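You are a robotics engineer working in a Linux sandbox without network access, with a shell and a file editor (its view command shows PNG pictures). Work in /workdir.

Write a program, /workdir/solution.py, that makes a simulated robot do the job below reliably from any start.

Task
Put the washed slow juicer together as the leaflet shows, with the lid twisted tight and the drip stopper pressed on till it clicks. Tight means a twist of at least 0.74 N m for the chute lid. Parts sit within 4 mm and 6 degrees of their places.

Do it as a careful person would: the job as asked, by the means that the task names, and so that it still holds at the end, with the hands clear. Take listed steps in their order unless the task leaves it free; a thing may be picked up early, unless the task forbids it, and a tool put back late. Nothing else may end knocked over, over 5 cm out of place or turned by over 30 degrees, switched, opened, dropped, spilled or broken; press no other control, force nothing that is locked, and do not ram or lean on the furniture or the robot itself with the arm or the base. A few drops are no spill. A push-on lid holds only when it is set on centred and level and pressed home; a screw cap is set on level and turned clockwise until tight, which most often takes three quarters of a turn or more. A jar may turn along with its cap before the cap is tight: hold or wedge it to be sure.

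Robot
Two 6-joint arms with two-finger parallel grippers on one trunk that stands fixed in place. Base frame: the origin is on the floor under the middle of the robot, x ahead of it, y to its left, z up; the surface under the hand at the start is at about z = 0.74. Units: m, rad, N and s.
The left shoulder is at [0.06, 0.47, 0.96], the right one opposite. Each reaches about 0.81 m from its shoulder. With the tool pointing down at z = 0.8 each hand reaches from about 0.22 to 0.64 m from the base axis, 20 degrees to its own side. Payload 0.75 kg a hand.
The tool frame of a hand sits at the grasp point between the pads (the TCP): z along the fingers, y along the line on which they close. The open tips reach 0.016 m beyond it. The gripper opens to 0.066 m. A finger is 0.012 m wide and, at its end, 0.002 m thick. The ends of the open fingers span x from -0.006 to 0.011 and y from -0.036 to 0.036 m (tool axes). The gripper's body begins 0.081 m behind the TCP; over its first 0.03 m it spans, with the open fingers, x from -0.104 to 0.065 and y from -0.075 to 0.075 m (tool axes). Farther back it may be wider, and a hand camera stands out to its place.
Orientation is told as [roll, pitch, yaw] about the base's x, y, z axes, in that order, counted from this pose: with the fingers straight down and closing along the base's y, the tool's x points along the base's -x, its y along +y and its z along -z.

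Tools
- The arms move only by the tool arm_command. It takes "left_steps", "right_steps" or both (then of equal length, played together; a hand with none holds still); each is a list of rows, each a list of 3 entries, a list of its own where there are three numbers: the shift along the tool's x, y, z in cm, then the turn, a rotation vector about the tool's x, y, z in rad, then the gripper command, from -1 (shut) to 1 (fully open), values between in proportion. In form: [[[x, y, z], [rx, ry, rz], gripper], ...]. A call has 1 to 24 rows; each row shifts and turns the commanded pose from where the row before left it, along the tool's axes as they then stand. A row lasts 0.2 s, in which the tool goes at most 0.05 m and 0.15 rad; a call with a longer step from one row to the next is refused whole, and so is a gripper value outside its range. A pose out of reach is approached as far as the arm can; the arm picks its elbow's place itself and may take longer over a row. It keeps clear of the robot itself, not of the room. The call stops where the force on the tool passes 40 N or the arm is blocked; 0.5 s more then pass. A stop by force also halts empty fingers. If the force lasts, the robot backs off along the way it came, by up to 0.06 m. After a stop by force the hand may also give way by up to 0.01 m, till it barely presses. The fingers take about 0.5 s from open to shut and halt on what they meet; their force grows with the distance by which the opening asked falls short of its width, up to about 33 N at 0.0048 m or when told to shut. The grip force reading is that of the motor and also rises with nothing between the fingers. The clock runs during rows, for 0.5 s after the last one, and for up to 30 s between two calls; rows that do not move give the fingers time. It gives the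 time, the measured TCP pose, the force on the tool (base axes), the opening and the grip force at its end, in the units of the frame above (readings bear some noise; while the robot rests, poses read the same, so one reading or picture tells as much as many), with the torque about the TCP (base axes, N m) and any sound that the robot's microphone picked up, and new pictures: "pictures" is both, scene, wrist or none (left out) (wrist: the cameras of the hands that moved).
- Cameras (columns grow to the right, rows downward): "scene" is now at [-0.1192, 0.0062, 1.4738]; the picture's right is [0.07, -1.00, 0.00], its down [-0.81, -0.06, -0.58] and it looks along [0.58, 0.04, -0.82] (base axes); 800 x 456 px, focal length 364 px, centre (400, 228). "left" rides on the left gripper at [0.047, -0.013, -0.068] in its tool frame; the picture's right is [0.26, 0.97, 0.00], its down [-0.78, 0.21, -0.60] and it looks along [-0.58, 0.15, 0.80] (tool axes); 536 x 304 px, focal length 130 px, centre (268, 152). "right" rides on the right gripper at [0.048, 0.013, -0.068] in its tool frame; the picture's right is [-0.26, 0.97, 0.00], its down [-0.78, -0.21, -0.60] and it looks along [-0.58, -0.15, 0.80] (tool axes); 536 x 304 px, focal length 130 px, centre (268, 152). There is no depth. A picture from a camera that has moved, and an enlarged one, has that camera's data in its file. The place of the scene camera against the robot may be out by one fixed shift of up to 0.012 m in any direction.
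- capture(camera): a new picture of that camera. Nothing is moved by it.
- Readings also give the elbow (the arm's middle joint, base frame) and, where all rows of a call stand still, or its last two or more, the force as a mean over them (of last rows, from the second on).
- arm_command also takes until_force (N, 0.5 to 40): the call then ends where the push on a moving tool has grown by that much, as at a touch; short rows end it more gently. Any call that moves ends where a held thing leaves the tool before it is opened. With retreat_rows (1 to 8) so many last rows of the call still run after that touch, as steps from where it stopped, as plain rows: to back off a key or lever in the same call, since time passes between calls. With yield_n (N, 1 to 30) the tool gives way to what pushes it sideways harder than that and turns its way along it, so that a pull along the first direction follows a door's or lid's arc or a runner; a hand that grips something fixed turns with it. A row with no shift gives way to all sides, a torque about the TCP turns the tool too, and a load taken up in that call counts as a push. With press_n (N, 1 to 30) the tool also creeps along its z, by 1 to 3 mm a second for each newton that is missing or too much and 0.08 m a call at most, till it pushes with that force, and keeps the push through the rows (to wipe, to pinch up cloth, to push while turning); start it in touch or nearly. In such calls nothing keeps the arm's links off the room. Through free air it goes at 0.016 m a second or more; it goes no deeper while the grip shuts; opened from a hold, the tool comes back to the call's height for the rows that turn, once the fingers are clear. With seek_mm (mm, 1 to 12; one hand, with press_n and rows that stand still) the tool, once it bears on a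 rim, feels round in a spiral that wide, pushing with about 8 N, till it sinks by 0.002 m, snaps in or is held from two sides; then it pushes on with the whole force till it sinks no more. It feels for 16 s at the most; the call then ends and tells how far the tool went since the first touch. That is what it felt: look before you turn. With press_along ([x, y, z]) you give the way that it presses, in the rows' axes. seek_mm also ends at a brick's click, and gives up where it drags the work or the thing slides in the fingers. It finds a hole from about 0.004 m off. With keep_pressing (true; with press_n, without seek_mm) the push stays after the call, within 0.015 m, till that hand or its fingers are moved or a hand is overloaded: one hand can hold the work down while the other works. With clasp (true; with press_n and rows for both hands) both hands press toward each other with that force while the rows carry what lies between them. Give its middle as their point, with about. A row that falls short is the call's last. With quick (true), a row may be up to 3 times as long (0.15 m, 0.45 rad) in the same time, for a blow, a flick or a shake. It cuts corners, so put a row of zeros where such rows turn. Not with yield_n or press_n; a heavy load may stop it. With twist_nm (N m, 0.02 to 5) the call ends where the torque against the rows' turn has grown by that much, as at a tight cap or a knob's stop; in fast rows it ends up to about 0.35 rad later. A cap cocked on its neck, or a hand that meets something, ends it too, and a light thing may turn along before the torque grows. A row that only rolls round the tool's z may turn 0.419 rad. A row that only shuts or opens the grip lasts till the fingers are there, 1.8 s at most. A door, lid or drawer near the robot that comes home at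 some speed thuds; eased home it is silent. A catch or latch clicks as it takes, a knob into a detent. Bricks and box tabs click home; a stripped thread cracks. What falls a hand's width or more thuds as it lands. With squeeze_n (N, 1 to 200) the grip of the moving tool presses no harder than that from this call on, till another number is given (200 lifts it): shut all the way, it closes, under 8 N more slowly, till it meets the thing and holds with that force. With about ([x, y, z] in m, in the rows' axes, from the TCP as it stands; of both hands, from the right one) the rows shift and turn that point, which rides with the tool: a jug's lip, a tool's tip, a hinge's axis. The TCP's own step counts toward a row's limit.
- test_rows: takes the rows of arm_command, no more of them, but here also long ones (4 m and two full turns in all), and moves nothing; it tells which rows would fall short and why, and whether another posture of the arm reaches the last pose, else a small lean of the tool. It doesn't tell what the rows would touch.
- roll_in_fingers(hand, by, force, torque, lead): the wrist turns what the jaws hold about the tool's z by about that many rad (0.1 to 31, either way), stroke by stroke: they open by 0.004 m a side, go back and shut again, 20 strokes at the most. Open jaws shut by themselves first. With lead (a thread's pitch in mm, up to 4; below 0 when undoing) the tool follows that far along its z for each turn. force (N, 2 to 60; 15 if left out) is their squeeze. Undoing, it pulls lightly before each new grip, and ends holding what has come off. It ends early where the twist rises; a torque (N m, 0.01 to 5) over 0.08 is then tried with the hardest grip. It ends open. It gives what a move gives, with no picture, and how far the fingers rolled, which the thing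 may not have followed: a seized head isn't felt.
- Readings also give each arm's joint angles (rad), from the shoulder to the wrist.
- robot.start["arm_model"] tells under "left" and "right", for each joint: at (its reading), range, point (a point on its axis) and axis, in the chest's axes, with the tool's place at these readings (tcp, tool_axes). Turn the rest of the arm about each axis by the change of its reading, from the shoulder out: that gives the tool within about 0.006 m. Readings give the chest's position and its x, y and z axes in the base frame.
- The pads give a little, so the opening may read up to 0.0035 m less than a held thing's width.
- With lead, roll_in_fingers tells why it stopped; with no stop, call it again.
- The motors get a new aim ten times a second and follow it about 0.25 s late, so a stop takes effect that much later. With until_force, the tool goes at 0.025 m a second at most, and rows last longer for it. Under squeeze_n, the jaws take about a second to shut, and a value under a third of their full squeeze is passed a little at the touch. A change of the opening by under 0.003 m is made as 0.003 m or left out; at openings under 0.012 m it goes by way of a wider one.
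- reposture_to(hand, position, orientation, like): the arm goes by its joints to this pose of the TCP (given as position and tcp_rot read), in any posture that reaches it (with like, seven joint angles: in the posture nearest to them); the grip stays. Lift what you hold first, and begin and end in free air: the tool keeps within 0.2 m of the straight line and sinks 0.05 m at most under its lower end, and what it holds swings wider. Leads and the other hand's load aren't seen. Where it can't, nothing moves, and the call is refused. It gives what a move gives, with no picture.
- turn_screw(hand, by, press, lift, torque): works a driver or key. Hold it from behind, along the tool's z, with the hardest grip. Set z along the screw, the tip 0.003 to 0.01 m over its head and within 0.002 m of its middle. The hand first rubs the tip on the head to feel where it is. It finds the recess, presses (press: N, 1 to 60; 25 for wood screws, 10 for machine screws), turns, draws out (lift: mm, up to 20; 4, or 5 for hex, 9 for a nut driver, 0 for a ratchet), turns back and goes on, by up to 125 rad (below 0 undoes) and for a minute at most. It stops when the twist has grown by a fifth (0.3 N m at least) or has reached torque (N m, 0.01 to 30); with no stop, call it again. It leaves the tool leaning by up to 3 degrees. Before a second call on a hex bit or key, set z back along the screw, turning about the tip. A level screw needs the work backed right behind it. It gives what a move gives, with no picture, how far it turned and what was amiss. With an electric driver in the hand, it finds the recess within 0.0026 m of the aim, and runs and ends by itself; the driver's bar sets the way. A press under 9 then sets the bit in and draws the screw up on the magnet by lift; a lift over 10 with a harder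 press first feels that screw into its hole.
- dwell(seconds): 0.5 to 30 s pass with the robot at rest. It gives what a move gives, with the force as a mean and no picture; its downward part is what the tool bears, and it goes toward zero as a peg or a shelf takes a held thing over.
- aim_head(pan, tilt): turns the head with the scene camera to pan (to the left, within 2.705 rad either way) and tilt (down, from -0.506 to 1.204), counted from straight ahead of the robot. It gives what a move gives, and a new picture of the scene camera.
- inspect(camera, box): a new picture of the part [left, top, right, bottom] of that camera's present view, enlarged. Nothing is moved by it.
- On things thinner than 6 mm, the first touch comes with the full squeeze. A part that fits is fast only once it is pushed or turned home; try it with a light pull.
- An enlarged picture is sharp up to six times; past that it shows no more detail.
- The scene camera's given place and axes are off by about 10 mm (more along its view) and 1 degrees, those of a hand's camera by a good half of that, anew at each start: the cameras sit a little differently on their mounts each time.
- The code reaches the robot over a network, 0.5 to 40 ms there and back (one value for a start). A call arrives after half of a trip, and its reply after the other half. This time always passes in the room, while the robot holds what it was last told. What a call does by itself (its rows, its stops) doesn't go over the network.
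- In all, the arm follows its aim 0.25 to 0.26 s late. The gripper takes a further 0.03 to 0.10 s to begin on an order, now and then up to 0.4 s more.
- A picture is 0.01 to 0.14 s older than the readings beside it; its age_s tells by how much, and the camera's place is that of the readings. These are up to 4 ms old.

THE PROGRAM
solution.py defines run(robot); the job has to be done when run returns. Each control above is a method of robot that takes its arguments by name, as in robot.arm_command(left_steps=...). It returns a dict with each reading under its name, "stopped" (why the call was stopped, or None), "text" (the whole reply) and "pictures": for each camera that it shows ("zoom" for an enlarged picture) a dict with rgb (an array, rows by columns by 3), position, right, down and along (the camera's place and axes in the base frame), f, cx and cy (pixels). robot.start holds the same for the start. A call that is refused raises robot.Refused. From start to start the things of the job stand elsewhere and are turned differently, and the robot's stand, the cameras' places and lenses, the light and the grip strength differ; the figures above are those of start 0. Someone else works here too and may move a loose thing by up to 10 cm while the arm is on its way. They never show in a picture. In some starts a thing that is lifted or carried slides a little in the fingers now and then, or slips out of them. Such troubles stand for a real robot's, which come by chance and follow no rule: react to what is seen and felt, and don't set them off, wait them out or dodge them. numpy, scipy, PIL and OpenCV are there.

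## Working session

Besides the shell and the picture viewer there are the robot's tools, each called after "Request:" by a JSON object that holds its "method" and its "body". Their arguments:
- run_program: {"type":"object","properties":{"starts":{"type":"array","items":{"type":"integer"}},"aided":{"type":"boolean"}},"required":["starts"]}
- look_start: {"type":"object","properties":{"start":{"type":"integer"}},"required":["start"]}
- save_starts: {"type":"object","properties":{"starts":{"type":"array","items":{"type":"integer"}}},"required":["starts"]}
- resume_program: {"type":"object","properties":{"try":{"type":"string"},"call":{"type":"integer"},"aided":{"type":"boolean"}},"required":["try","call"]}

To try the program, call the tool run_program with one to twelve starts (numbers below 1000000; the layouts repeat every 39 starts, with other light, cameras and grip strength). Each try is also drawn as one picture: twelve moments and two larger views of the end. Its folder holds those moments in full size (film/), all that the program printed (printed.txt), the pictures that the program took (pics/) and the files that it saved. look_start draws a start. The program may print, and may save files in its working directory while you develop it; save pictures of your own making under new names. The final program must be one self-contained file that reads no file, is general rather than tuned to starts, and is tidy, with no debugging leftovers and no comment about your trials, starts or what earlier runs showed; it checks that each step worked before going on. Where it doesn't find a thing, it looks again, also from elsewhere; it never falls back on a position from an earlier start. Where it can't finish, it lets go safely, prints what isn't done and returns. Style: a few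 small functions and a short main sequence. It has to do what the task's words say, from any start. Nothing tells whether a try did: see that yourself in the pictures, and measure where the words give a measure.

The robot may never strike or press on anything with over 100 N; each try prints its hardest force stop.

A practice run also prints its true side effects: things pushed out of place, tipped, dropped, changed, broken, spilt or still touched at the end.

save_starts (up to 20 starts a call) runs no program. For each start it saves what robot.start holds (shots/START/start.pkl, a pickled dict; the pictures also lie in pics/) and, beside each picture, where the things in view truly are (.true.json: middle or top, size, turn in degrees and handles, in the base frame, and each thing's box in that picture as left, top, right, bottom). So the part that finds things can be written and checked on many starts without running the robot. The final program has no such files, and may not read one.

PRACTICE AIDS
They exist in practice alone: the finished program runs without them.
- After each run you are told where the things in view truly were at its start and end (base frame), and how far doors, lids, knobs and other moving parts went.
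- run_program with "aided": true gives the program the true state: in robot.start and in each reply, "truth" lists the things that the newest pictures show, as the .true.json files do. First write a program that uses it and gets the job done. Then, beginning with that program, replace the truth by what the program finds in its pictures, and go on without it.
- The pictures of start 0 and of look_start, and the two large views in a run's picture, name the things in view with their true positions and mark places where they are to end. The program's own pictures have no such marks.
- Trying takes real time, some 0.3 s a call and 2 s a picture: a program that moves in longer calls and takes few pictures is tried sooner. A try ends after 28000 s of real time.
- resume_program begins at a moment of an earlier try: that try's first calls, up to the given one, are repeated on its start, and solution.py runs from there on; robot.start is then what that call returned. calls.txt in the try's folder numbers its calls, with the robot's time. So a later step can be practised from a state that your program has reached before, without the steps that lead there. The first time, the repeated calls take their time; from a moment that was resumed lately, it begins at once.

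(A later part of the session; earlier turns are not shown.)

```bash
cd /workdir; cat src/f_plan.py src/i_work.py
```

```text
# ---------------------------------------------------------------- planning grasps and ways

# A grip closes on a width at a height of the part, this far (depth) beyond the TCP and this far (low) towards the
# fingers' lower edge. With a radius it pinches the wall. Soft parts are held gently.
Grip = collections.namedtuple("Grip", "height width depth leans radius slope cost low soft", defaults=[0] * 5)
Hold = collections.namedtuple("Hold", "grip pose away cost")
Plan = collections.namedtuple("Plan", "cost arm hold take put drop")
LOW, HIGH, ANY = range(10, 56, 6), range(30, 76, 5), range(10, 89, 6)
CUP = [Grip(64, 58, 3, ANY), Grip(76, 3, 8, range(5, 36, 6), 27.5, cost=5)]
GRIPS = {
    "pot": CUP,
    "beaker": CUP,
    "sieve": [Grip(22, 58, 11, LOW)],
    "drum": [Grip(67, 3.4, 5, LOW, 57.5, 4.4)],
    "seal": [Grip(6.5, 30, 12.5, range(6, 50, 2), low=2, soft=True)],
    "stopper": [Grip(12, 22, 10.5, ANY, soft=True)],
    "cage": [Grip(61.5, 4, 11, LOW, 52)],
    "basket": [Grip(62.5, 3.4, 11, LOW, 46.7, 4.4)],
    "auger": [Grip(67, 17.8, 8, range(15, 81, 5))],
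    "lid": [Grip(55, 51, 2, HIGH), Grip(64, 51, 10, range(50, 76, 5), cost=6)],
    "hopper": [Grip(41.5, 3.2, 11, HIGH, 50.4)],
    "pusher": [Grip(80, 29, 6, range(30, 91, 5))],
}
FINGERTIPS = [Grip(0, 0, 16, LOW, low=4.5)]
CHUTE_FOOT = [Grip(16 + 5.9 * math.sin(a * DEG) + 11 * math.cos(a * DEG), 51, 5, [a]) for a in range(15, 61, 5)]

# The steps of the leaflet. A part's place is on another part, at a seat. On the way down the hand halts to look and
# correct: so high, so far back, to within so much. Where the fingers don't fit beside it, a part may slide the last
# bit. Flipped, the hand has its camera on top, from where it sees the shaft through the seal.
Place = collections.namedtuple("Place", "on seat halts slide spare flips", defaults=(0, 2.5, (0, 1)))
PLACES = {
    "pot": Place("base", (*PULP, 12.2), [(24, 0, 5), (10, 0, 1.8)]),
    "beaker": Place("base", (*JUICE, 12.2), [(24, 0, 5), (10, 0, 1.8)]),
    "sieve": Place("beaker", (0, 0, 70.5), [(32, 0, 5), (18, 0, 2)]),
    "drum": Place("base", (0, 0, 121.3), [(75, 0, 3), (45, 0, 2), (12, 0, 1.5)]),
    "stopper": Place("drum", (*PEG, 25), [(28, 0, 4), (11.5, 0, 1)]),
    "seal": Place("base", (0, 0, 125.5), [(88, 25, 6), (56, 6, 4), (36, 0, 0.8)], 55, 1.2, [1]),
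    "cage": Place("drum", (0, 0, 4.2), [(88, 0, 4), (45, 0, 2)], 28),
    "basket": Place("drum", (0, 0, 4.2), [(88, 0, 3), (45, 0, 1.8)], 28),
    "auger": Place("base", (0, 0, 134.5), [(78, 0, 4), (46, 0, 2), (29, 0, 1.3)], 20),
    "lid": Place("drum", (0, 0, 67), [(36, 0, 5), (17, 0, 1.3)]),
    "hopper": Place("lid", (0, 0, 62), [(32, 0, 5), (18, 0, 1.3)]),
    "pusher": Place("hopper", (0, 0, -35), [(92, 22, 6), (56, 0, 1.8)], 20),
}
ON_TABLE = Place(None, None, [(30, 0, 15)])
PAD = 3  # the middle of the pads, in mm along the tool's x
STANDOFF = 60 * MM
ROOMY = 25 * MM
ROUND = spin(Z, np.arange(0, 360, 12) * DEG)


class Room:
    """What stands in an arm's way, as a cloud of points. Farther out than edge, nothing is known."""

    def __init__(self, arm, bodies, edge):
        self.arm, self.edge = arm, edge
        self.points = np.concatenate([apply(body.T, piece.surface((3 if body.name in SHAPES else 15) * MM))
                                      for body in bodies for piece in body.shape])
        self.tree = cKDTree(self.points)
        self.open_hand = np.concatenate([block.surface(0.01) + (0, side * OPEN / 2, 0) for side, body in
                                         zip((0, 1, -1), (arm.hand, *arm.fingers)) for block in body.shape])

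    def trunk_gap(self, q):
        """The robot itself keeps the hand, taken as open and where its joints read, well clear of the trunk."""
        return TRUNK[0].distance(apply(self.arm.links(q, np.zeros(15))[2], self.open_hand)).min() - 6 * MM

    def gap_of(self, block, T, floor=TABLE):
        near = self.points[self.tree.query_ball_point(apply(T, block.middle), block.size + ROOMY)]
        corners = apply(T, block.corners)
        return min(block.distance(apply(inv(T), near)).min(initial=ROOMY),
                   corners[:, 2].min() - floor, self.edge - corners[:, 0].max())

    def gap(self, T, opening, load=None):
        """The least room round the hand at a tool pose; what is far from the tips counts as larger."""
        arm, q = self.arm, self.arm.joints(T)
        gaps = [self.gap_of(block, T) - 5 * MM for block in arm.hand.shape]
        gaps += [self.gap_of(arm.fore.shape[0], arm.links(q)[1]) - 5 * MM, self.trunk_gap(q)]
        for finger, side in zip(arm.fingers, (1, -1)):
            at = T @ pose((0, side * opening / 2, 0))
            gaps += [self.gap_of(finger.shape[0], at, floor=0), self.gap_of(finger.shape[1], at) - MM]
        if load:
            gaps.append(self.gap_of(hull_of(load.name), T @ load.local))
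        return min(gaps)


@functools.cache
def hull_of(name):
    points = np.concatenate([piece.surface(3 * MM) for piece in SHAPES[name]])
    directions = np.concatenate([ring(1, z, 1) for z in (-3, -0.2, 0.2, 3)])
    return Block(points[np.unique((points @ directions.T).argmax(0))] / MM)


def wide(grip):
    """The opening on the way to a part."""
    return min(OPEN, (grip.width + 20) * MM)


def loose(grip):
    """The opening that lets a part go."""
    return min(OPEN, (grip.width + (3 if grip.soft else 8)) * MM)


def backed_off(T, hold, by=STANDOFF):
    return T @ pose(by * hold.away)


def holds(grips, headings=(0,), flips=(0, 1)):
    """The tool poses that these grips allow, in the part's own frame."""
    for grip in grips:
        sides, dearer = ((1, -1), 1 / 15) if grip.radius else ((0,), 1 / 30)
        for heading, side, lean, flip in itertools.product(headings, sides, grip.leans, flips):
            T = (spin(Z, heading * DEG) @ pose((0, side * grip.radius * MM, grip.height * MM))
                 @ spin(X, -side * grip.slope * DEG) @ spin(Y, -lean * DEG) @ DOWN @ spin(Z, flip * np.pi)
                 @ pose((-(PAD + grip.low * (1 - 2 * flip)) * MM, 0, -grip.depth * MM)))
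            yield Hold(grip, T, T[2, :3] if grip.radius else -UP, grip.cost + flip / 2 + lean * dearer)


def crowding(gap):
    return 6 * max(1 - gap / 0.015, 0) ** 2 if gap > 2 * MM else np.inf


def taking(room, hold, T):
    if apply(T, fingertips(wide(hold.grip)))[:, 2].min() < TABLE - MM:
        return np.inf, 0
    return crowding(min(room.gap(backed_off(T, hold, by), wide(hold.grip)) for by in (0, 0.02, STANDOFF))), 0


def halted(T, height, back=0, *_):
    """The tool's pose at a halt: so many mm above its end, and so many back towards the wrist."""
    return T + np.pad((height * UP - back * unit(T[..., :3, 2] * [1, 1, 0]))[..., None] * MM,
                      [(0, 0)] * (T.ndim - 2) + [(0, 1), (3, 0)])


def putting(room, hold, T, place):
    """The cost of setting a part down with the tool at T, and the height in mm from which it must slide home."""
    drop, opening = 0, loose(hold.grip)
    while (gap := room.gap(halted(T, drop), opening)) < place.spare * MM:
        drop += max(1, place.spare - gap / MM)
        if drop > place.slide:
            return np.inf, 0
    gaps = [gap, room.gap(backed_off(halted(T, drop), hold, 0.02), opening)]
    gaps += [room.gap(halted(T, *halt), opening) for halt in place.halts if halt[0] > drop]
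    return crowding(min(gaps) + 8 * MM * (place.slide > 0 and min(gaps) > MM)) + drop / 3, drop


def cheapest(poses, strains, judge, most=np.inf):
    best = (np.inf, None, 0)
    for k in np.argsort(strains):
        if strains[k] >= min(best[0] - 0.3, strains.min() + most):
            break
        cost, drop = judge(poses[k])
        if strains[k] + cost < best[0]:
            best = (strains[k] + cost, poses[k], drop)
    return best


def plan_move(rooms, name, here, there, place):
    """The best way to take a part from here to there in one grasp, or None."""
    turns, headings = (ROUND[:1], range(0, 360, 12)) if name == "drum" else (ROUND, [0])
    grips = GRIPS[name]
    if lean_of(there) > 20 * DEG:
        grips = [grip if grip.radius else grip._replace(leans=range(50, 141, 10)) for grip in grips]
    options = []
    for room, hold in itertools.product(rooms, holds(grips, headings, place.flips)):
        takes, puts, strain = here @ turns @ hold.pose, there @ turns @ hold.pose, room.arm.strain
        at_put = strain(np.array([backed_off(puts, hold), *(halted(puts, *halt) for halt in place.halts)])).max(0)
        at_take = strain(np.array([takes, halted(takes, 40), backed_off(takes, hold)])).max(0)
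        options.append((hold.cost + at_take.min() + at_put.min(), room, hold, takes, at_take, puts, at_put))
    best = Plan(np.inf, *[None] * 5)
    for bound, room, hold, takes, at_take, puts, at_put in sorted(options, key=lambda option: option[0]):
        if bound >= best.cost - 0.3:
            break
        put_cost, put, drop = cheapest(puts, at_put, lambda T: putting(room, hold, T, place), best.cost - bound)
        if hold.cost + put_cost + at_take.min() < best.cost:
            take_cost, take, _ = cheapest(takes, at_take, lambda T: taking(room, hold, T))
            if hold.cost + put_cost + take_cost < best.cost:
                best = Plan(hold.cost + put_cost + take_cost, room.arm, hold, take, put, drop)
    return best if best.arm else None


def plan_touch(rooms, grips, point, sweep=(0,)):
    """The best arm and hold to work at a point, with the tool's poses while it turns there through a sweep."""
    best = Plan(np.inf, *[None] * 5)
    for room, hold in itertools.product(rooms, holds(grips)):
        strokes = pose(point) @ ROUND[:, None] @ spin(Z, np.array(sweep)) @ hold.pose
        strains = room.arm.strain(np.array([strokes, backed_off(strokes, hold, 0.04)])).max((0, 2)) + hold.cost
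        strains[np.ptp(room.arm.joints(strokes), axis=1).max(1) > 2.5] = np.inf
        if strains.min() < best.cost:
            opening = wide(hold.grip) if hold.grip.width else 0
            cost, stroke, _ = cheapest(strokes, strains, lambda poses: (
                crowding(min(room.gap(T, opening) for T in poses[::2]) + 2 * MM), 0))
            if cost < best.cost:
                best = Plan(cost, room.arm, hold, stroke, None, 0)
    if not best.arm:
        raise Trouble("neither hand gets there")
    return best


def raised(arm, q, by):
    """The same tool pose higher up, drawn in as far as the reach asks."""
    T = shifted(arm.links(q)[2], by * UP)
    wrist = arm.wrist(T)
    excess = np.linalg.norm(wrist[:2]) - math.sqrt(max(REACH ** 2 - wrist[2] ** 2, 0.01))
    return arm.joints(shifted(T, -max(excess, 0) * unit(wrist * [1, 1, 0]))).clip(LOWEST, HIGHEST) if by else q


def plan_way(room, goal):
    """Joint readings that lead the hand, and what it holds, clear of everything to a goal."""
    arm = room.arm
    ends = arm.links(np.array([arm.q, goal]))[2]
    opening = max(arm.width, 0 if arm.held else arm.opening)
    at_ends = np.array([room.gap(T, opening, arm.held) for T in ends])

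    @functools.cache
    def clear(a, b, care):
        for T in RANDOM.permutation(arm.links(np.linspace(a, b, 3 + int(np.abs(np.subtract(a, b)).sum() / 0.1)))[2]):
            away = np.linalg.norm((ends - T)[:, :3, 3], axis=1)
            if room.gap(T, opening, arm.held) < min(0.018 * care, *(at_ends - 1.5 * MM / care + 0.1 * care * away)):
                return False
        return True

    up, down = ([raised(arm, q, by) for by in (0, 0.03, 0.07, 0.12, 0.2, 0.3)] for q in (arm.q, goal))
    ways = [(up[:a + 1], down[b::-1]) for a, b in sorted(itertools.product(range(6), repeat=2), key=sum)]
    detours = [(a + [(raised(arm, (a[-1] + b[0]) / 2, 0.1) + RANDOM.normal(0, 0.4, 6)).clip(LOWEST, HIGHEST)], b)
               for a, b in ways * 2]
    for care, tries in ((1, ways), (0.5, ways), (0.5, detours), (0.25, ways + detours)):
        for a, b in tries:
            way = [tuple(q) for q in a + b]
            if all(clear(a, b, care) for a, b in zip(way, way[1:])):
                return np.array(way[1:])
    raise Trouble(f"the {arm.name} arm finds no free way")
# ---------------------------------------------------------------- moving one part

GENTLE = 6  # N, the squeeze for rubber
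FEELERS = np.array([(0, 0, 0), (-1.5, 0, 0), (1.5, 0, 0), (0, 1.5, 0), (0, -1.5, 0)]) * MM


def misfit(part, seat):
    """How far a part is from a seat: sideways and upward in mm, and turned in degrees."""
    off = inv(seat) @ part.T
    turned = np.linalg.norm(untwist(off)[3:]) if part.name == "drum" else lean_of(off)
    return np.array([np.linalg.norm(off[:2, 3]) / MM, off[2, 3] / MM, turned / DEG])


def is_seated(scene, part):
    return (np.abs(misfit(part, scene.seat(part.name))) < [4.5, 4, 5]).all()


def look_in_hand(scene, arm, doubt=HELD, seat=None):
    shares = scene.look(arm, arm.held, (doubt, SLID), seat)
    if not shares:
        raise Trouble(f"the {arm.held.name} is not seen in the fingers")
    return shares


def sight(scene, arm, part):
    """Look at a part that the hand is near. Returns how far the two were off from what was thought."""
    before = inv(part.T) @ arm.hand.T
    if not scene.look(arm, part, [((5, 5, 0.3), (0, 0, 2))] if stands(part) else [SEATED, CAUGHT, ASKEW]):
        scene.lose(part)
        raise Trouble(f"the {part.name} is not where it was")
    return arm.miss(part.T @ before)


def reach_for(scene, plan, part, goal, standoff=STANDOFF):
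    """Bring the fingers to a tool pose at a part, looking on the way. Returns that pose as it was last seen."""
    arm, arm.hold, goal = plan.arm, plan.hold, inv(part.T) @ goal
    scene.travel(arm, backed_off(part.T @ goal, plan.hold, standoff))
    surprise = sight(scene, arm, part)
    if sight(scene, arm, part) > 4 * MM:
        raise Trouble(f"the {part.name} does not keep still")
    for by in (0.03, 0.015):
        if surprise > 2.5 * MM:
            arm.glide(backed_off(part.T @ goal, plan.hold, by))
            surprise = sight(scene, arm, part)
    goal = part.T @ goal
    arm.glide(backed_off(goal, plan.hold, 0.8 * arm.miss(goal)), goal)
    arm.trim(goal, (1 if plan.hold.grip.soft else 1.5) * MM, touching=True)
    return goal


def grasp(arm, part):
    grip = arm.hold.grip
    arm.set_opening(0, squeeze_n=GENTLE if grip.soft else 200)
    if not max(grip.width - 9, 0.8) * MM < arm.width < (grip.width + 6) * MM:
        raise Trouble(f"the fingers missed the {part.name}")


def pick_up(scene, part, plan):
    arm = plan.arm
    arm.opening = wide(plan.hold.grip)
    reach_for(scene, plan, part, plan.take)
    grasp(arm, part)
    part.attach(arm.hand)
    arm.held = part
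    if part.name == "seal":
        part.shape = [Squashed(piece, part.local[Y, :3]) for piece in part.shape]
    arm.glide(halted(arm.hand.T, 40))
    look_in_hand(scene, arm, ((2,) * 3, (4,) * 3))


def aim(plan, seat, *halt):
    """The tool pose that holds the part, as it now sits in the fingers, at a halt over a seat."""
    part = plan.arm.held
    heading = 0 if part.name == "drum" else yaw_of(inv(seat) @ plan.put @ part.local)
    return halted(seat @ spin(Z, heading) @ inv(part.local), *halt)


def line_up(scene, plan, seat, height, back, within):
    """Look and correct at a halt, until the held part is over its seat."""
    arm, base = plan.arm, scene.parts["base"]
    for _ in range(5):
        juicer = [share for body, share in look_in_hand(scene, arm, seat=seat).items() if base in body.chain()]
        if max(juicer, default=1) < 0.3 and np.linalg.norm((seat[:3, 3] - base.p)[:2]) < 0.12:
            raise Trouble("the juicer is not where it was")
        target = aim(plan, seat, height, back)
        off = apply(target, arm.held.local[:3, 3]) - arm.held.p
        if np.linalg.norm(off * [1, 1, 0.3]) < within * MM:
            return
        if arm.miss(target) > 4 * MM:
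            arm.glide(target)
        arm.trim(target, 0.7 * within * MM, touching=True)


def lower(scene, plan, seat, place):
    """Bring the held part down onto its seat, or as near as the fingers get. If it catches, try a little aside."""
    arm = plan.arm
    halts = [(max(height, plan.drop), back, within) for height, back, within in place.halts]
    scene.travel(arm, aim(plan, seat, *halts[0]))
    line_up(scene, plan, seat, *halts[0])
    for halt in halts[1:]:
        arm.glide(aim(plan, seat, *halt), pace=0.3)
        line_up(scene, plan, seat, *halt)
    if halts[-1][0] == plan.drop:
        return
    for tries, aside in enumerate(FEELERS):
        guess = shifted(seat, aside)
        if tries:
            arm.glide(aim(plan, guess, *halts[-1]), pace=0.3)
            line_up(scene, plan, guess, *halts[-1])
        for height in np.linspace(halts[-1][0], plan.drop, 3)[1:]:
            arm.glide(aim(plan, guess, height), pace=0.2, touching=True)
            arm.trim(aim(plan, guess, height), 1.3 * MM, touching=True)
        scene.look(arm, arm.held, [((1,) * 3, (2,) * 3), SLID])
        if (misfit(arm.held, seat) < [4.5, plan.drop + 4, 7]).all():
            return
    arm.glide(aim(plan, seat, *halts[0]), pace=0.3)
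    raise Trouble(f"the {arm.held.name} does not go down onto its seat")


def let_go(arm, by=0.055):
    """Open the fingers and draw them back."""
    if arm.held:
        release(arm.held)
    arm.set_opening(min(OPEN, max(loose(arm.hold.grip), arm.width + 4 * MM)))
    hold, arm.held, arm.hold = arm.hold, None, None
    arm.glide(backed_off(arm.hand.T, hold, by))


def find_on_seat(scene, part, seat, arm=None):
    """Look for a part on its seat or caught above it: with the head camera, and with an arm's if one is there."""
    def is_at(T, doubt):
        part.local = T
        return scene.look(arm, part, [doubt]) if arm else scene.see(part, doubt)

    last = part.local
    if is_at(seat, SEATED):
        return True
    view = scene.view(arm, np.r_[bounds(part), bounds(part) + 0.05 * UP], 3 if arm else 6)
    if any(is_at(T, CAUGHT) for T in perches(view, part, seat)):
        return True
    part.local = last
    return False


def set_down(scene, plan, seat, place):
    """Put the held part on a seat, and see where it has come to rest."""
    part = plan.arm.held
    lower(scene, plan, seat, place)
    if not plan.drop:
        plan.arm.relax()
    let_go(plan.arm)
    if not find_on_seat(scene, part, seat, plan.arm):
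        scene.lose(part)


def free_spots(scene, part):
    """A few places on the table, handy for both arms, with room for a part."""
    taken = cKDTree(np.concatenate([apply(other.T, hull_of(other.name).surface(0.01))[:, :2]
                                    for other in scene.parts.values() if other is not part]))
    spots = grid((0.26, -0.5), (0.56, 0.5), 0.03)
    spare = taken.query(spots[:, :2])[0] - hull_of(part.name).size
    costs = np.linalg.norm(np.abs(spots) - (0.36, 0.15, 0), axis=1) - 4 * np.minimum(spare, 0.05)
    costs[spare < 0.012] = np.inf
    for _ in range(5):
        if np.isfinite(costs.min()):
            spot = spots[costs.argmin()]
            costs[np.linalg.norm(spots - spot, axis=1) < 0.12] = np.inf
            yield pose(spot + TABLE * UP) @ spin(Z, yaw_of(scene.parts["base"].T))


def laid(name, spot, arm):
    """The pose of a part that lies on its side at a spot, its top towards an arm."""
    towards = unit((arm.shoulder - spot[:3, 3]) * [1, 1, 0])
    rest = min(fallen(name), key=lambda T: lean_of(T) - 0.1 * towards @ T[:3, 2])
    return shifted(rest, spot[:3, 3] - rest[:3, :3] @ hull_of(name).middle * [1, 1, 0])


def make_room(scene, part):
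    """A move that takes a neighbour on the table out of this part's way."""
    def distance(point):
        return np.linalg.norm(point - part.p)

    for other in sorted(scene.parts.values(), key=lambda other: distance(other.p)):
        if other is not part and other.name in PLACES and stands(other) and distance(other.p) < 0.16:
            for spot in (spot for spot in free_spots(scene, other) if distance(spot[:3, 3]) > 0.18):
                if plan := plan_move(scene.rooms(other), other.name, other.T, spot, ON_TABLE):
                    return other, plan, spot, ON_TABLE
    raise Trouble(f"no grasp takes the {part.name} to its place")


def plan_part(scene, part):
    """The next move for a part: to its seat; failing that, to a spot from where it can be taken better."""
    plan_for = functools.partial(plan_move, scene.rooms(part), part.name)
    seat, place = scene.seat(part.name), PLACES[part.name]
    if plan := plan_for(part.T, seat, place):
        return part, plan, seat, place
    spots = list(free_spots(scene, part))
    for spot in spots:
        if (plan := plan_for(part.T, spot, ON_TABLE)) and plan_for(spot, seat, place):
            return part, plan, spot, ON_TABLE
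    for spot, arm in itertools.product(spots if lean_of(part.T) > 20 * DEG else (), scene.arms):
        lying = laid(part.name, spot, arm)
        if (plan := plan_for(part.T, lying, ON_TABLE)) and plan_for(lying, spot, ON_TABLE):
            return part, plan, lying, ON_TABLE
    return make_room(scene, part)


def move(scene, part, plan, seat, place):
    pick_up(scene, part, plan)
    set_down(scene, plan, seat, place)


def put_aside(scene, arm):
    """Stand the held part on a free spot of the table."""
    part = arm.held
    scene.look(arm, part, [HELD, SLID])
    hold, room = arm.hold._replace(pose=inv(part.local)), scene.rooms(part)[scene.arms.index(arm)]
    arm.glide(arm.links(raised(arm, arm.q, 0.06))[2])
    for spot in free_spots(scene, part):
        puts = spot @ ROUND[:1 if part.name == "drum" else None] @ hold.pose
        put = cheapest(puts, np.maximum(arm.strain(puts), arm.strain(backed_off(puts, hold))),
                       lambda T: putting(room, hold, T, ON_TABLE))[1]
        if put is not None:
            scene.travel(arm, halted(put, 30))
            scene.look(arm, part, [HELD, SLID])
            arm.glide(halted(put, -1), pace=0.2, touching=True)
            arm.relax()
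            return let_go(arm)
    raise Trouble(f"there is no room to put the {part.name} down")
```

```bash
cd /workdir; cat src/h_eyes.py src/k_main.py src/d_parts.py
```

```text
# ---------------------------------------------------------------- the scene

def release(part):
    part.attach(None)
    part.shape = SHAPES[part.name]


class Scene:
    """The robot, its cameras, and what is known about the parts."""

    def __init__(self, robot):
        self.robot = robot
        self.arms = [Arm(robot, "left", 1), Arm(robot, "right", -1)]
        self.trunk = Frame(shape=TRUNK)
        self.brink = Frame(pose((0.014, 0, 0)), shape=TRUNK[:1])  # as far as the trunk may hide the table from the head
        self.head = Frame()
        self.lenses = dict(robot.start["pictures"])
        self.parts = {}
        self.lost = {}  # parts that have gone from where they were last seen
        self.last_seen = {}  # for each part, the last overview in which its place was known

    def bodies(self):
        return [self.trunk, *self.parts.values(), *(body for arm in self.arms for body in arm.bodies)]

    def blockers(self, arm=None):
        """What may hide things from an arm's camera, or from the head's."""
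        return [body for body in self.bodies() if body not in arm.bodies[:3]] if arm else [*self.bodies(), self.brink]

    def rooms(self, part):
        """What is in each arm's way when it handles this part."""
        others = [self.trunk, *(other for other in self.parts.values() if other is not part)]
        return [Room(arm, others, max(part.p[0], self.parts["base"].p[0] + 0.03) + 0.11) for arm in self.arms]

    def seat(self, name):
        under = self.parts[PLACES[name].on].T
        return pose(apply(under, np.array(PLACES[name].seat) * MM)) @ spin(Z, yaw_of(under))

    def view(self, arm, points=None, most=6):
        """A picture of the head camera, or of an arm's, enlarged to take in these points."""
        name, camera = (arm.name, arm.camera) if arm else ("scene", self.head)
        lens = self.lenses[name]
        size = np.array(lens["rgb"].shape[1::-1])
        low, high, columns = np.zeros(2), size, (0, None)
        if points is not None:
            x = apply(inv(camera.T), points)
            uv = (lens["f"] * x[:, :2] / np.maximum(x[:, 2:], 0.01) + size / 2).clip(0, size)
            half = size / 2 * np.clip((np.ptp(uv, axis=0) / size).max() * 1.1 + 0.04, 1 / most, 1)
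            middle = ((uv.min(0) + uv.max(0)) / 2).clip(half, size - half)
            low, high = middle - half, middle + half
            if not arm:
                left, right = (np.sort(uv[:, 0])[[0, -1]] - low[0]) * size[0] / (2 * half[0])
                columns = max(int(left) - 90, 0), int(right) + 90
        reply = self.robot.inspect(camera=name, box=[*low.tolist(), *high.tolist()])
        return View(reply["pictures"]["zoom"], camera, self.blockers(arm), columns)

    def overview(self):
        """The whole table, in two enlarged pictures of the head camera side by side."""
        height, width = self.lenses["scene"]["rgb"].shape[:2]
        areas = [[u, height / 4, u + width / 2, 3 * height / 4] for u in (0, width / 2)]
        halves = [self.robot.inspect(camera="scene", box=area)["pictures"]["zoom"] for area in areas]
        return View(dict(halves[0], rgb=np.hstack([half["rgb"] for half in halves])), self.head, self.blockers())

    def near(self, view, point, radius):
        return [part for part in self.parts.values()
                if np.linalg.norm((part.p - point)[:2]) < radius and view.inside(view.project(bounds(part))).any()]

    def look(self, arm, part=None, doubts=(), seat=None):
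        """Fit the hand's pose, and a part's, to new pictures; the part is allowed each doubt in turn until it is seen,
        and the hand more each time. Returns the share of each body's edges that was found, or nothing."""
        points = [apply(arm.hand.T, np.array(box((0,), (-1, 1), (0, 1))) * [0, arm.width / 2, 0.016])]
        if part:
            points += [apply(T, hull_of(part.name).corners) for T in (part.T, seat) if T is not None]
        points = np.concatenate(points)
        wrist, head = self.view(arm, points if part else None, 3), self.view(None, points)
        sights = [(wrist, self.near(wrist, arm.hand.p, 0.2 if part else 0.45)),
                  (head, self.near(head, arm.hand.p, 0.15) * bool(part) + arm.fingers)]
        for free in [{part: loosely(part, *doubt)} for doubt in doubts] or [{}]:
            before = {frame: frame.local for frame in free}
            shares, left = fit(sights, {arm.hand: arm.hand_doubt(), **free})
            seen = any(shows(shares, body) for body in ([part] if part else list(shares)))
            if seen and not (part and has_gone(wrist, part, 0.25)):
                arm.learn(left[:6, :6])
                return shares
            for frame, local in before.items():
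                frame.local = local
            arm.pose_bodies()
            arm.doubt[:6, :6] += np.diag(2 * WANDER) ** 2
        return None

    def see(self, part, doubt):
        """Fit a part, with the drum if that sits on it, to a close picture of the head. Says whether it is seen."""
        free = {part: loosely(part, *doubt)}
        if (drum := self.parts.get("drum")) and drum.parent is part:
            free[drum] = loosely(drum, (0.7, 0.7, 0.4), (0.7, 0.7, 2))
        before = {frame: frame.local for frame in free}
        view = self.view(None, np.concatenate([bounds(body) for body in free]))
        seen = shows(fit([(view, list(free))], free)[0], part)
        for frame in () if seen else free:
            frame.local = before[frame]
        return seen

    def orient(self, part):
        """Give a keyed part the heading at which most of its edges are met in a close picture."""
        turned = [Frame(T, shape=part.shape, name=part.name) for T in part.T @ spin(Z, np.arange(0, 360, 4) * DEG)]
        view = self.view(None, np.concatenate([bounds(guess) for guess in turned]))
        scores = [np.sum(agreement(*view.meets(guess, step=9, alone=True), 6) - 0.3) for guess in turned]
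        part.local = turned[np.argmax(scores)].local

    def lose(self, part):
        release(part)
        self.lost[part.name] = self.parts.pop(part.name)

    def choose(self, finds):
        """Of several guesses at a part, the one that a close picture bears out best. It may also lean on something."""
        view = self.view(None, np.concatenate([bounds(found) for found in finds]))
        tries = [(found, STANDING) for found in finds if stands(found)] + [(copy.copy(found), ASKEW) for found in finds]
        for found, doubt in tries:
            fit([(view, [found])], {found: loosely(found, *doubt)})
        return max(tries, key=lambda entry: explains(view, entry[0]) * (1 if entry[1] is STANDING else 0.85))[0]

    def confirm(self, found, closely=True):
        """Take note of where a part was found, if a close picture bears it out."""
        if closely and found.name in KEYED and stands(found):
            self.orient(found)
        if closely and not self.see(found, STANDING if stands(found) else FALLEN):
            return False
        self.parts[found.name] = self.lost.pop(found.name, found)
        self.parts[found.name].local = found.local
        return True

    def find(self, view, name, area=WORKTOP, down=False):
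        """Search a view for a part that stands on the table, or has fallen down there."""
        others = [part for part in self.parts.values() if not part.parent]
        view.blockers = [body for body in view.blockers if body.name not in SHAPES] + others
        score, found = search(view, name, area, down, others)
        return score > (0.6 if down else 0.45) and self.confirm(found, closely=view.camera is self.head)

    def find_all(self):
        """The first search. The surest finds are taken first, so that no part is mistaken for another."""
        view = self.overview()
        finds = {name: search(view, name, WORKTOP) for name in SHAPES}
        for name, (score, part) in sorted(finds.items(), key=lambda entry: -entry[1][0]):
            if score < 0.7 or clashes(part, self.parts.values()):
                score, part = search(view, name, WORKTOP, others=self.parts.values())
            if score > 0.45:
                self.parts[name], self.last_seen[name] = part, view
                view.blockers.append(part)

    def calibrate_head(self):
        """The parts stand upright on the table: that tells how the head camera truly sits."""
        views = {part: self.view(None, bounds(part)) for part in self.parts.values()}
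        for part, view in views.items():
            fit([(view, [part])], {part: loosely(part, (3, 3, 0), (0, 0, 3))})
        free = {part: loosely(part, (40, 40, 0), (0, 0, 3)) for part in views}
        sights = [(view, [part]) for part, view in views.items()]
        for _ in range(3):
            shares = fit(sights, {self.head: spread(8, 1), **free}, search=False)[0]
        for name, part in list(self.parts.items()):
            if name in KEYED:
                self.orient(part)
            if not (self.see(part, STANDING) if name in KEYED else shows(shares, part)):
                del self.parts[name]

    def view_fingers(self, arm):
        return self.view(arm, apply(arm.hand.T, fingertips(OPEN)), 2)

    def calibrate_mount(self, arm, views):
        """The fingers tell how the camera truly sits on the hand."""
        given, fits = arm.camera.local, []
        for along in np.arange(-32, 33, 8) * MM:
            arm.camera.local = given @ pose(along * UP)
            shares = fit([(view, arm.fingers) for view in views], {arm.camera: spread(6, 0.5)})[0]
            fits.append((sum(shares.values()) - 5 * abs(along), arm.camera.local))
        arm.camera.local = max(fits, key=lambda entry: entry[0])[1]

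    def travel(self, arm, target):
        others = [body for body in self.bodies() if body not in (*arm.bodies, arm.held)]
        room = Room(arm, others, max(0.56, target[0, 3], arm.hand.p[0], (arm.held or arm.hand).p[0]) + 0.12)
        arm.follow(plan_way(room, arm.joints(target)))

    def parking(self, arm):
        return pose((0.27, 0.56 * arm.side, 1.1)) @ spin(Z, 0.4 * arm.side) @ DOWN

    def park(self, arm):
        if arm.miss(self.parking(arm)) > 0.05:
            self.travel(arm, self.parking(arm))
# ---------------------------------------------------------------- the job

LOOKOUTS = [(0.27, 0.3), (0.27, 0.08), (0.5, 0.2), (0.27, 0.5)]  # from where a hand sees what the head does not
FASTEN = {"stopper": press_stopper, "lid": twist_lid}


def survey(scene):
    """Find the parts, and learn how the cameras and the arms truly sit."""
    for arm in scene.arms:
        arm.follow([arm.joints(scene.parking(arm))])
    scene.lenses["scene"] = scene.robot.aim_head(pan=0, tilt=0.9)["pictures"]["scene"]
    scene.head.local = camera_pose(scene.lenses["scene"])
    scene.find_all()
    scene.calibrate_head()
    for arm in scene.arms:
        parked = scene.view_fingers(arm)
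        scene.travel(arm, pose((0.36, 0.3 * arm.side, 0.96)) @ spin(Z, -0.5 * arm.side) @ spin(Y, -0.35) @ DOWN)
        scene.calibrate_mount(arm, [parked, scene.view_fingers(arm)])
        scene.look(arm)
        scene.park(arm)


def recover(scene, view, name):
    """Find a part that is missing: on its seat, or where the table has changed, or anywhere."""
    if (part := scene.lost.get(name)) and name in scene.last_seen:
        near = name in PLACES and PLACES[name].on in scene.parts and misfit(part, scene.seat(name))[0] < 80
        there = near and find_on_seat(scene, part, scene.seat(name))
        news = view.since(scene.last_seen[name], scene.blockers())
        if not (there and is_seated(scene, part)) and (finds := trace(news, name)):
            found = scene.choose(finds)
            if not (there and explains(news, part) > 0.7 * explains(news, found)) and scene.confirm(found):
                return True
        if there:
            return scene.confirm(part, closely=False)
    return scene.find(view, name)


def take_stock(scene, name):
    """Look the table over, find what has moved or fallen, and make sure of this part and of the base."""
    view = scene.overview()
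    for part in [part for part in scene.parts.values() if not part.parent and part.p[2] < TABLE + 0.01]:
        if has_gone(view, part):
            scene.lose(part)
    for missing in [other for other in SHAPES if other not in scene.parts]:
        recover(scene, view, missing)
    scene.last_seen.update(dict.fromkeys(scene.parts, view))
    scene.see(locate(scene, "base"), STANDING)
    return locate(scene, name)


def locate(scene, name):
    if name not in scene.parts:
        look_around(scene, name)
    return scene.parts[name]


def look_around(scene, name):
    """Search for a part with the hand cameras."""
    for (x, y), arm in itertools.product(LOOKOUTS, scene.arms):
        scene.travel(arm, pose((x, y * arm.side, 0.98)) @ spin(Y, -1.8 * (x - 0.27)) @ DOWN)
        scene.look(arm)
        area = (np.array([x + 0.03, y * arm.side]) + [[-0.15], [0.15]]).clip(*WORKTOP)
        view = scene.view(arm, np.array(box(*area.T, [TABLE])), 2)
        found = scene.find(view, name, area) or scene.find(view, name, area, down=True)
        scene.park(arm)
        if found:
            return
    if not scene.find(scene.overview(), name, down=True):
        raise Trouble(f"the {name} is not to be found")


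def clear_hands(scene):
    """Put down what is held, let go, and take both arms out of the way."""
    for arm in scene.arms:
        if arm.held:
            arm.set_opening(0)
            put_aside(scene, arm) if arm.width > 0.8 * MM else scene.lose(arm.held)
        if arm.hold:
            let_go(arm)
        scene.park(arm)


def fit_part(scene, name):
    """Do one step of the leaflet. Each round begins with a look, so the last one checks the result."""
    troubles, fastened = collections.Counter(), name not in FASTEN
    for _ in range(10):
        try:
            clear_hands(scene)
            part = take_stock(scene, name)
            if hangs(scene, part):
                tamp_seal(scene)
            elif not is_seated(scene, part):
                move(scene, *plan_part(scene, part))
            elif not fastened:
                FASTEN[name](scene)
                fastened = True
            else:
                return part.attach(scene.parts[PLACES[name].on])
        except (Trouble, scene.robot.Refused) as trouble:
            troubles[str(trouble)] += 1
            if troubles[str(trouble)] == 3:
                break
    raise Trouble("; ".join(troubles) or f"the {name} does not stay in its place")


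def run(robot):
    scene, steps = Scene(robot), list(PLACES)
    try:
        survey(scene)
        while steps:
            fit_part(scene, steps[0])
            steps.pop(0)
        print("The juicer is put together.")
    except (Trouble, robot.Refused) as trouble:
        print(f"Stopped: {trouble}. Not done: {', '.join(steps)}.")
        with contextlib.suppress(Trouble, robot.Refused):
            clear_hands(scene)
# ---------------------------------------------------------------- the juicer and the robot, in mm

JUICE, PULP = np.array([-70, -87.2]), np.array([70, -87.2])  # seats of the cups on the base
PEG = spoke(-129, (95, 0, 0))[:2]  # takes the stopper, on the drum's juice spout

SHAPES = {
    "base": [
        Lathe([(72, 12, 0), (72.2, 50, 0), (63.6, 121.5), (63.1, 127.3), (56.9, 127.3), (54.7, 120.3),
               (6.5, 120.3), (6.5, 155, 0), (4.1, 158), (0, 158)]),
        Block(mirrored([(x, y, z) for z in (2.5, 9.7) for x, y in
                        ((93, -123), (104, -119), (107.3, -107), (107.3, -49.6), (70.5, 54.5), (40, 77))]), 2.5),
        Block(mirrored([(x, y, z) for y in (64.2, 77.3) for x, z in ((6.8, 30), (6.8, 172), (2.9, 182))])),
        *(Lathe([(34, 12.2), (34, 18.2), (31.4, 18.2), (32.5, 12.2)], at) for at in (JUICE, PULP))],
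    "drum": [
        Lathe([(8.4, 0, 0), (54.1, 0), (60.1, 78.3), (56.7, 78.3), (50.6, 4.2), (8.4, 4.2)], clear=True),
        Block(spoke(-129, box((56, 109), (-8.7, 8.7), (10.2, 18.5))), 2.5),
        Block(spoke(-51, box((56, 109), (-12.3, 12.3), (10.2, 20))), 2.5),
        Lathe([(5.6, 21), (5.6, 31, 0), (4.7, 32.7), (0, 32.7)], PEG),
        Block(box((-12, 12), (58, 76), (12, 58)), shown=False, clear=True)],
    "pot": [Lathe([(0, 0), (29, 0), (29, 83.6), (26, 83.6), (26, 4, 0), (0, 4)])],
    "beaker": [Lathe([(0, 0), (29, 0), (29, 84.5), (26, 84.5), (26, 3.8), (0, 3.8)], clear=True)],
    "sieve": [Lathe([(0, 0), (21, 0), (23.4, 3, 0), (23.4, 14, 0), (28.9, 14), (28.9, 26), (25.9, 26), (25.9, 17),
                     (20.9, 17), (20.8, 3.7), (0, 3.7)])],
    "seal": [Lathe([(7.7, 2), (9.7, 0, 0), (15, 0), (15, 8.9, 0), (14, 10, 0), (7.7, 10), (7.7, 2, 0)])],
    "stopper": [Lathe([(0, 0), (11, 0), (10.85, 16.1, 0), (9.8, 17.7, 0), (9, 18, 0), (0, 18)])],
    "cage": [Lathe([(50, 54), (54, 54), (54, 66), (50, 66), (50, 54, 0)]),
             Lathe([(45.3, 0), (49, 0), (49, 6), (45.3, 6), (45.3, 0, 0)]),
             Lathe([(47.2, 6, 0), (52, 54, 0)], clear=True, shown=False)],
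    "basket": [Lathe([(19.8, 0), (43, 0), (44.2, 9.3), (47.9, 55.6), (48.8, 67.4), (45.4, 67.4), (44.6, 55.6),
                      (41, 9.3), (40.3, 3.5), (19.8, 3.5), (19.8, 0, 0)])],
    "auger": [Lathe([(0, 52), (29.7, 52), (8.9, 52), (8.9, 73.8), (6.9, 76), (0, 76)]),
              Lathe([(0, 0), (30, 0), (36, 10), (28, 49), (0, 49)], clear=True, shown=False)],
    "lid": [Lathe([(22.2, 12, 0), (61.5, 12, 0), (61.5, 0, 0), (64.8, 0), (64.8, 14.8), (25.4, 16), (25.5, 75),
                   (22.2, 75), (22.2, 12, 0)])],
    "hopper": [Lathe([(17.1, 0), (20, 0, 0), (21, 14, 0), (28, 14, 0), (52, 34), (52, 46), (48.8, 46), (48.8, 35.5),
                      (28, 16, 0), (17.1, 15), (17.1, 0, 0)])],
    "pusher": [Lathe([(0, 0), (14.8, 0), (14.8, 50, 0), (24, 50), (24, 54), (12.9, 54), (14.9, 87.8), (12, 92),
                      (0, 92)])],
}

COLOURS = {  # in the order of the search, large parts first
    "base": (200, 180, 152), "lid": (55, 50, 47), "basket": (82, 70, 53), "hopper": (210, 192, 163),
    "drum": (100, 93, 87), "cage": (123, 108, 98), "pot": (56, 42, 33), "auger": (103, 73, 54), "pusher": (63, 57, 54),
    "sieve": (175, 110, 66), "beaker": (162, 138, 115), "seal": (190, 80, 58), "stopper": (98, 148, 82)}

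FINGER_TIP = [(x, y, 16) for x in (-1, 8.9) for y in (0, 1.7)] + [(x, y, -30) for x in (-17.5, 18) for y in (4.5, 22)]
FINGER_ROOT = [(x, y, z) for x, z, ys in ((-17, -29, (5, 21)), (17.5, -29, (5, 21)), (32, -45, (7, 29)),
                                          (33, -56, (7, 32)), (27, -82, (7, 34)), (-27, -82, (7, 34)),
                                          (-28, -60, (7, 32))) for y in ys]


def fingertips(opening):
    return np.array(box((0, 0.009), (-opening / 2, opening / 2), (0.016,)))


def finger_shape(side):
    return [Block(np.array(FINGER_TIP) * [1, side, 1]), Block(np.array(FINGER_ROOT) * [1, side, 1], shown=False)]


def hand_shape(side):
    """Rail, wrist and the housing on the back of the hand, then the small camera."""
    return [Block(box(*spans), shown=False) for spans in (
        ((-32, 32), (-75, 75), (-110, -81)), ((-27, 27), (-27, 27), (-220, -110)),
        ((-110, -27), (-23, 23), (-145, -95)), ((38, 65), (-27 * side, -2 * side), (-88, -64)))]


LINK_SHAPES = ([Block(box((-35, 35), (-35, 35), (0, 10)) + box((-35, 100), (-45, 45), (260, 340)), shown=False)],
               [Block(box((-40, 40), (-40, 40), (-30, 320)), shown=False)])
SHOULDER = [(115, 830), (115, 860), (80, 870), (80, 1010), (0, 1010)]
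TRUNK = [Block(box((-100, 170), (-600, 600), (740, 830)), shown=False),
         *(Lathe(SHOULDER, (60, y), shown=False) for y in (470, -470))]
```

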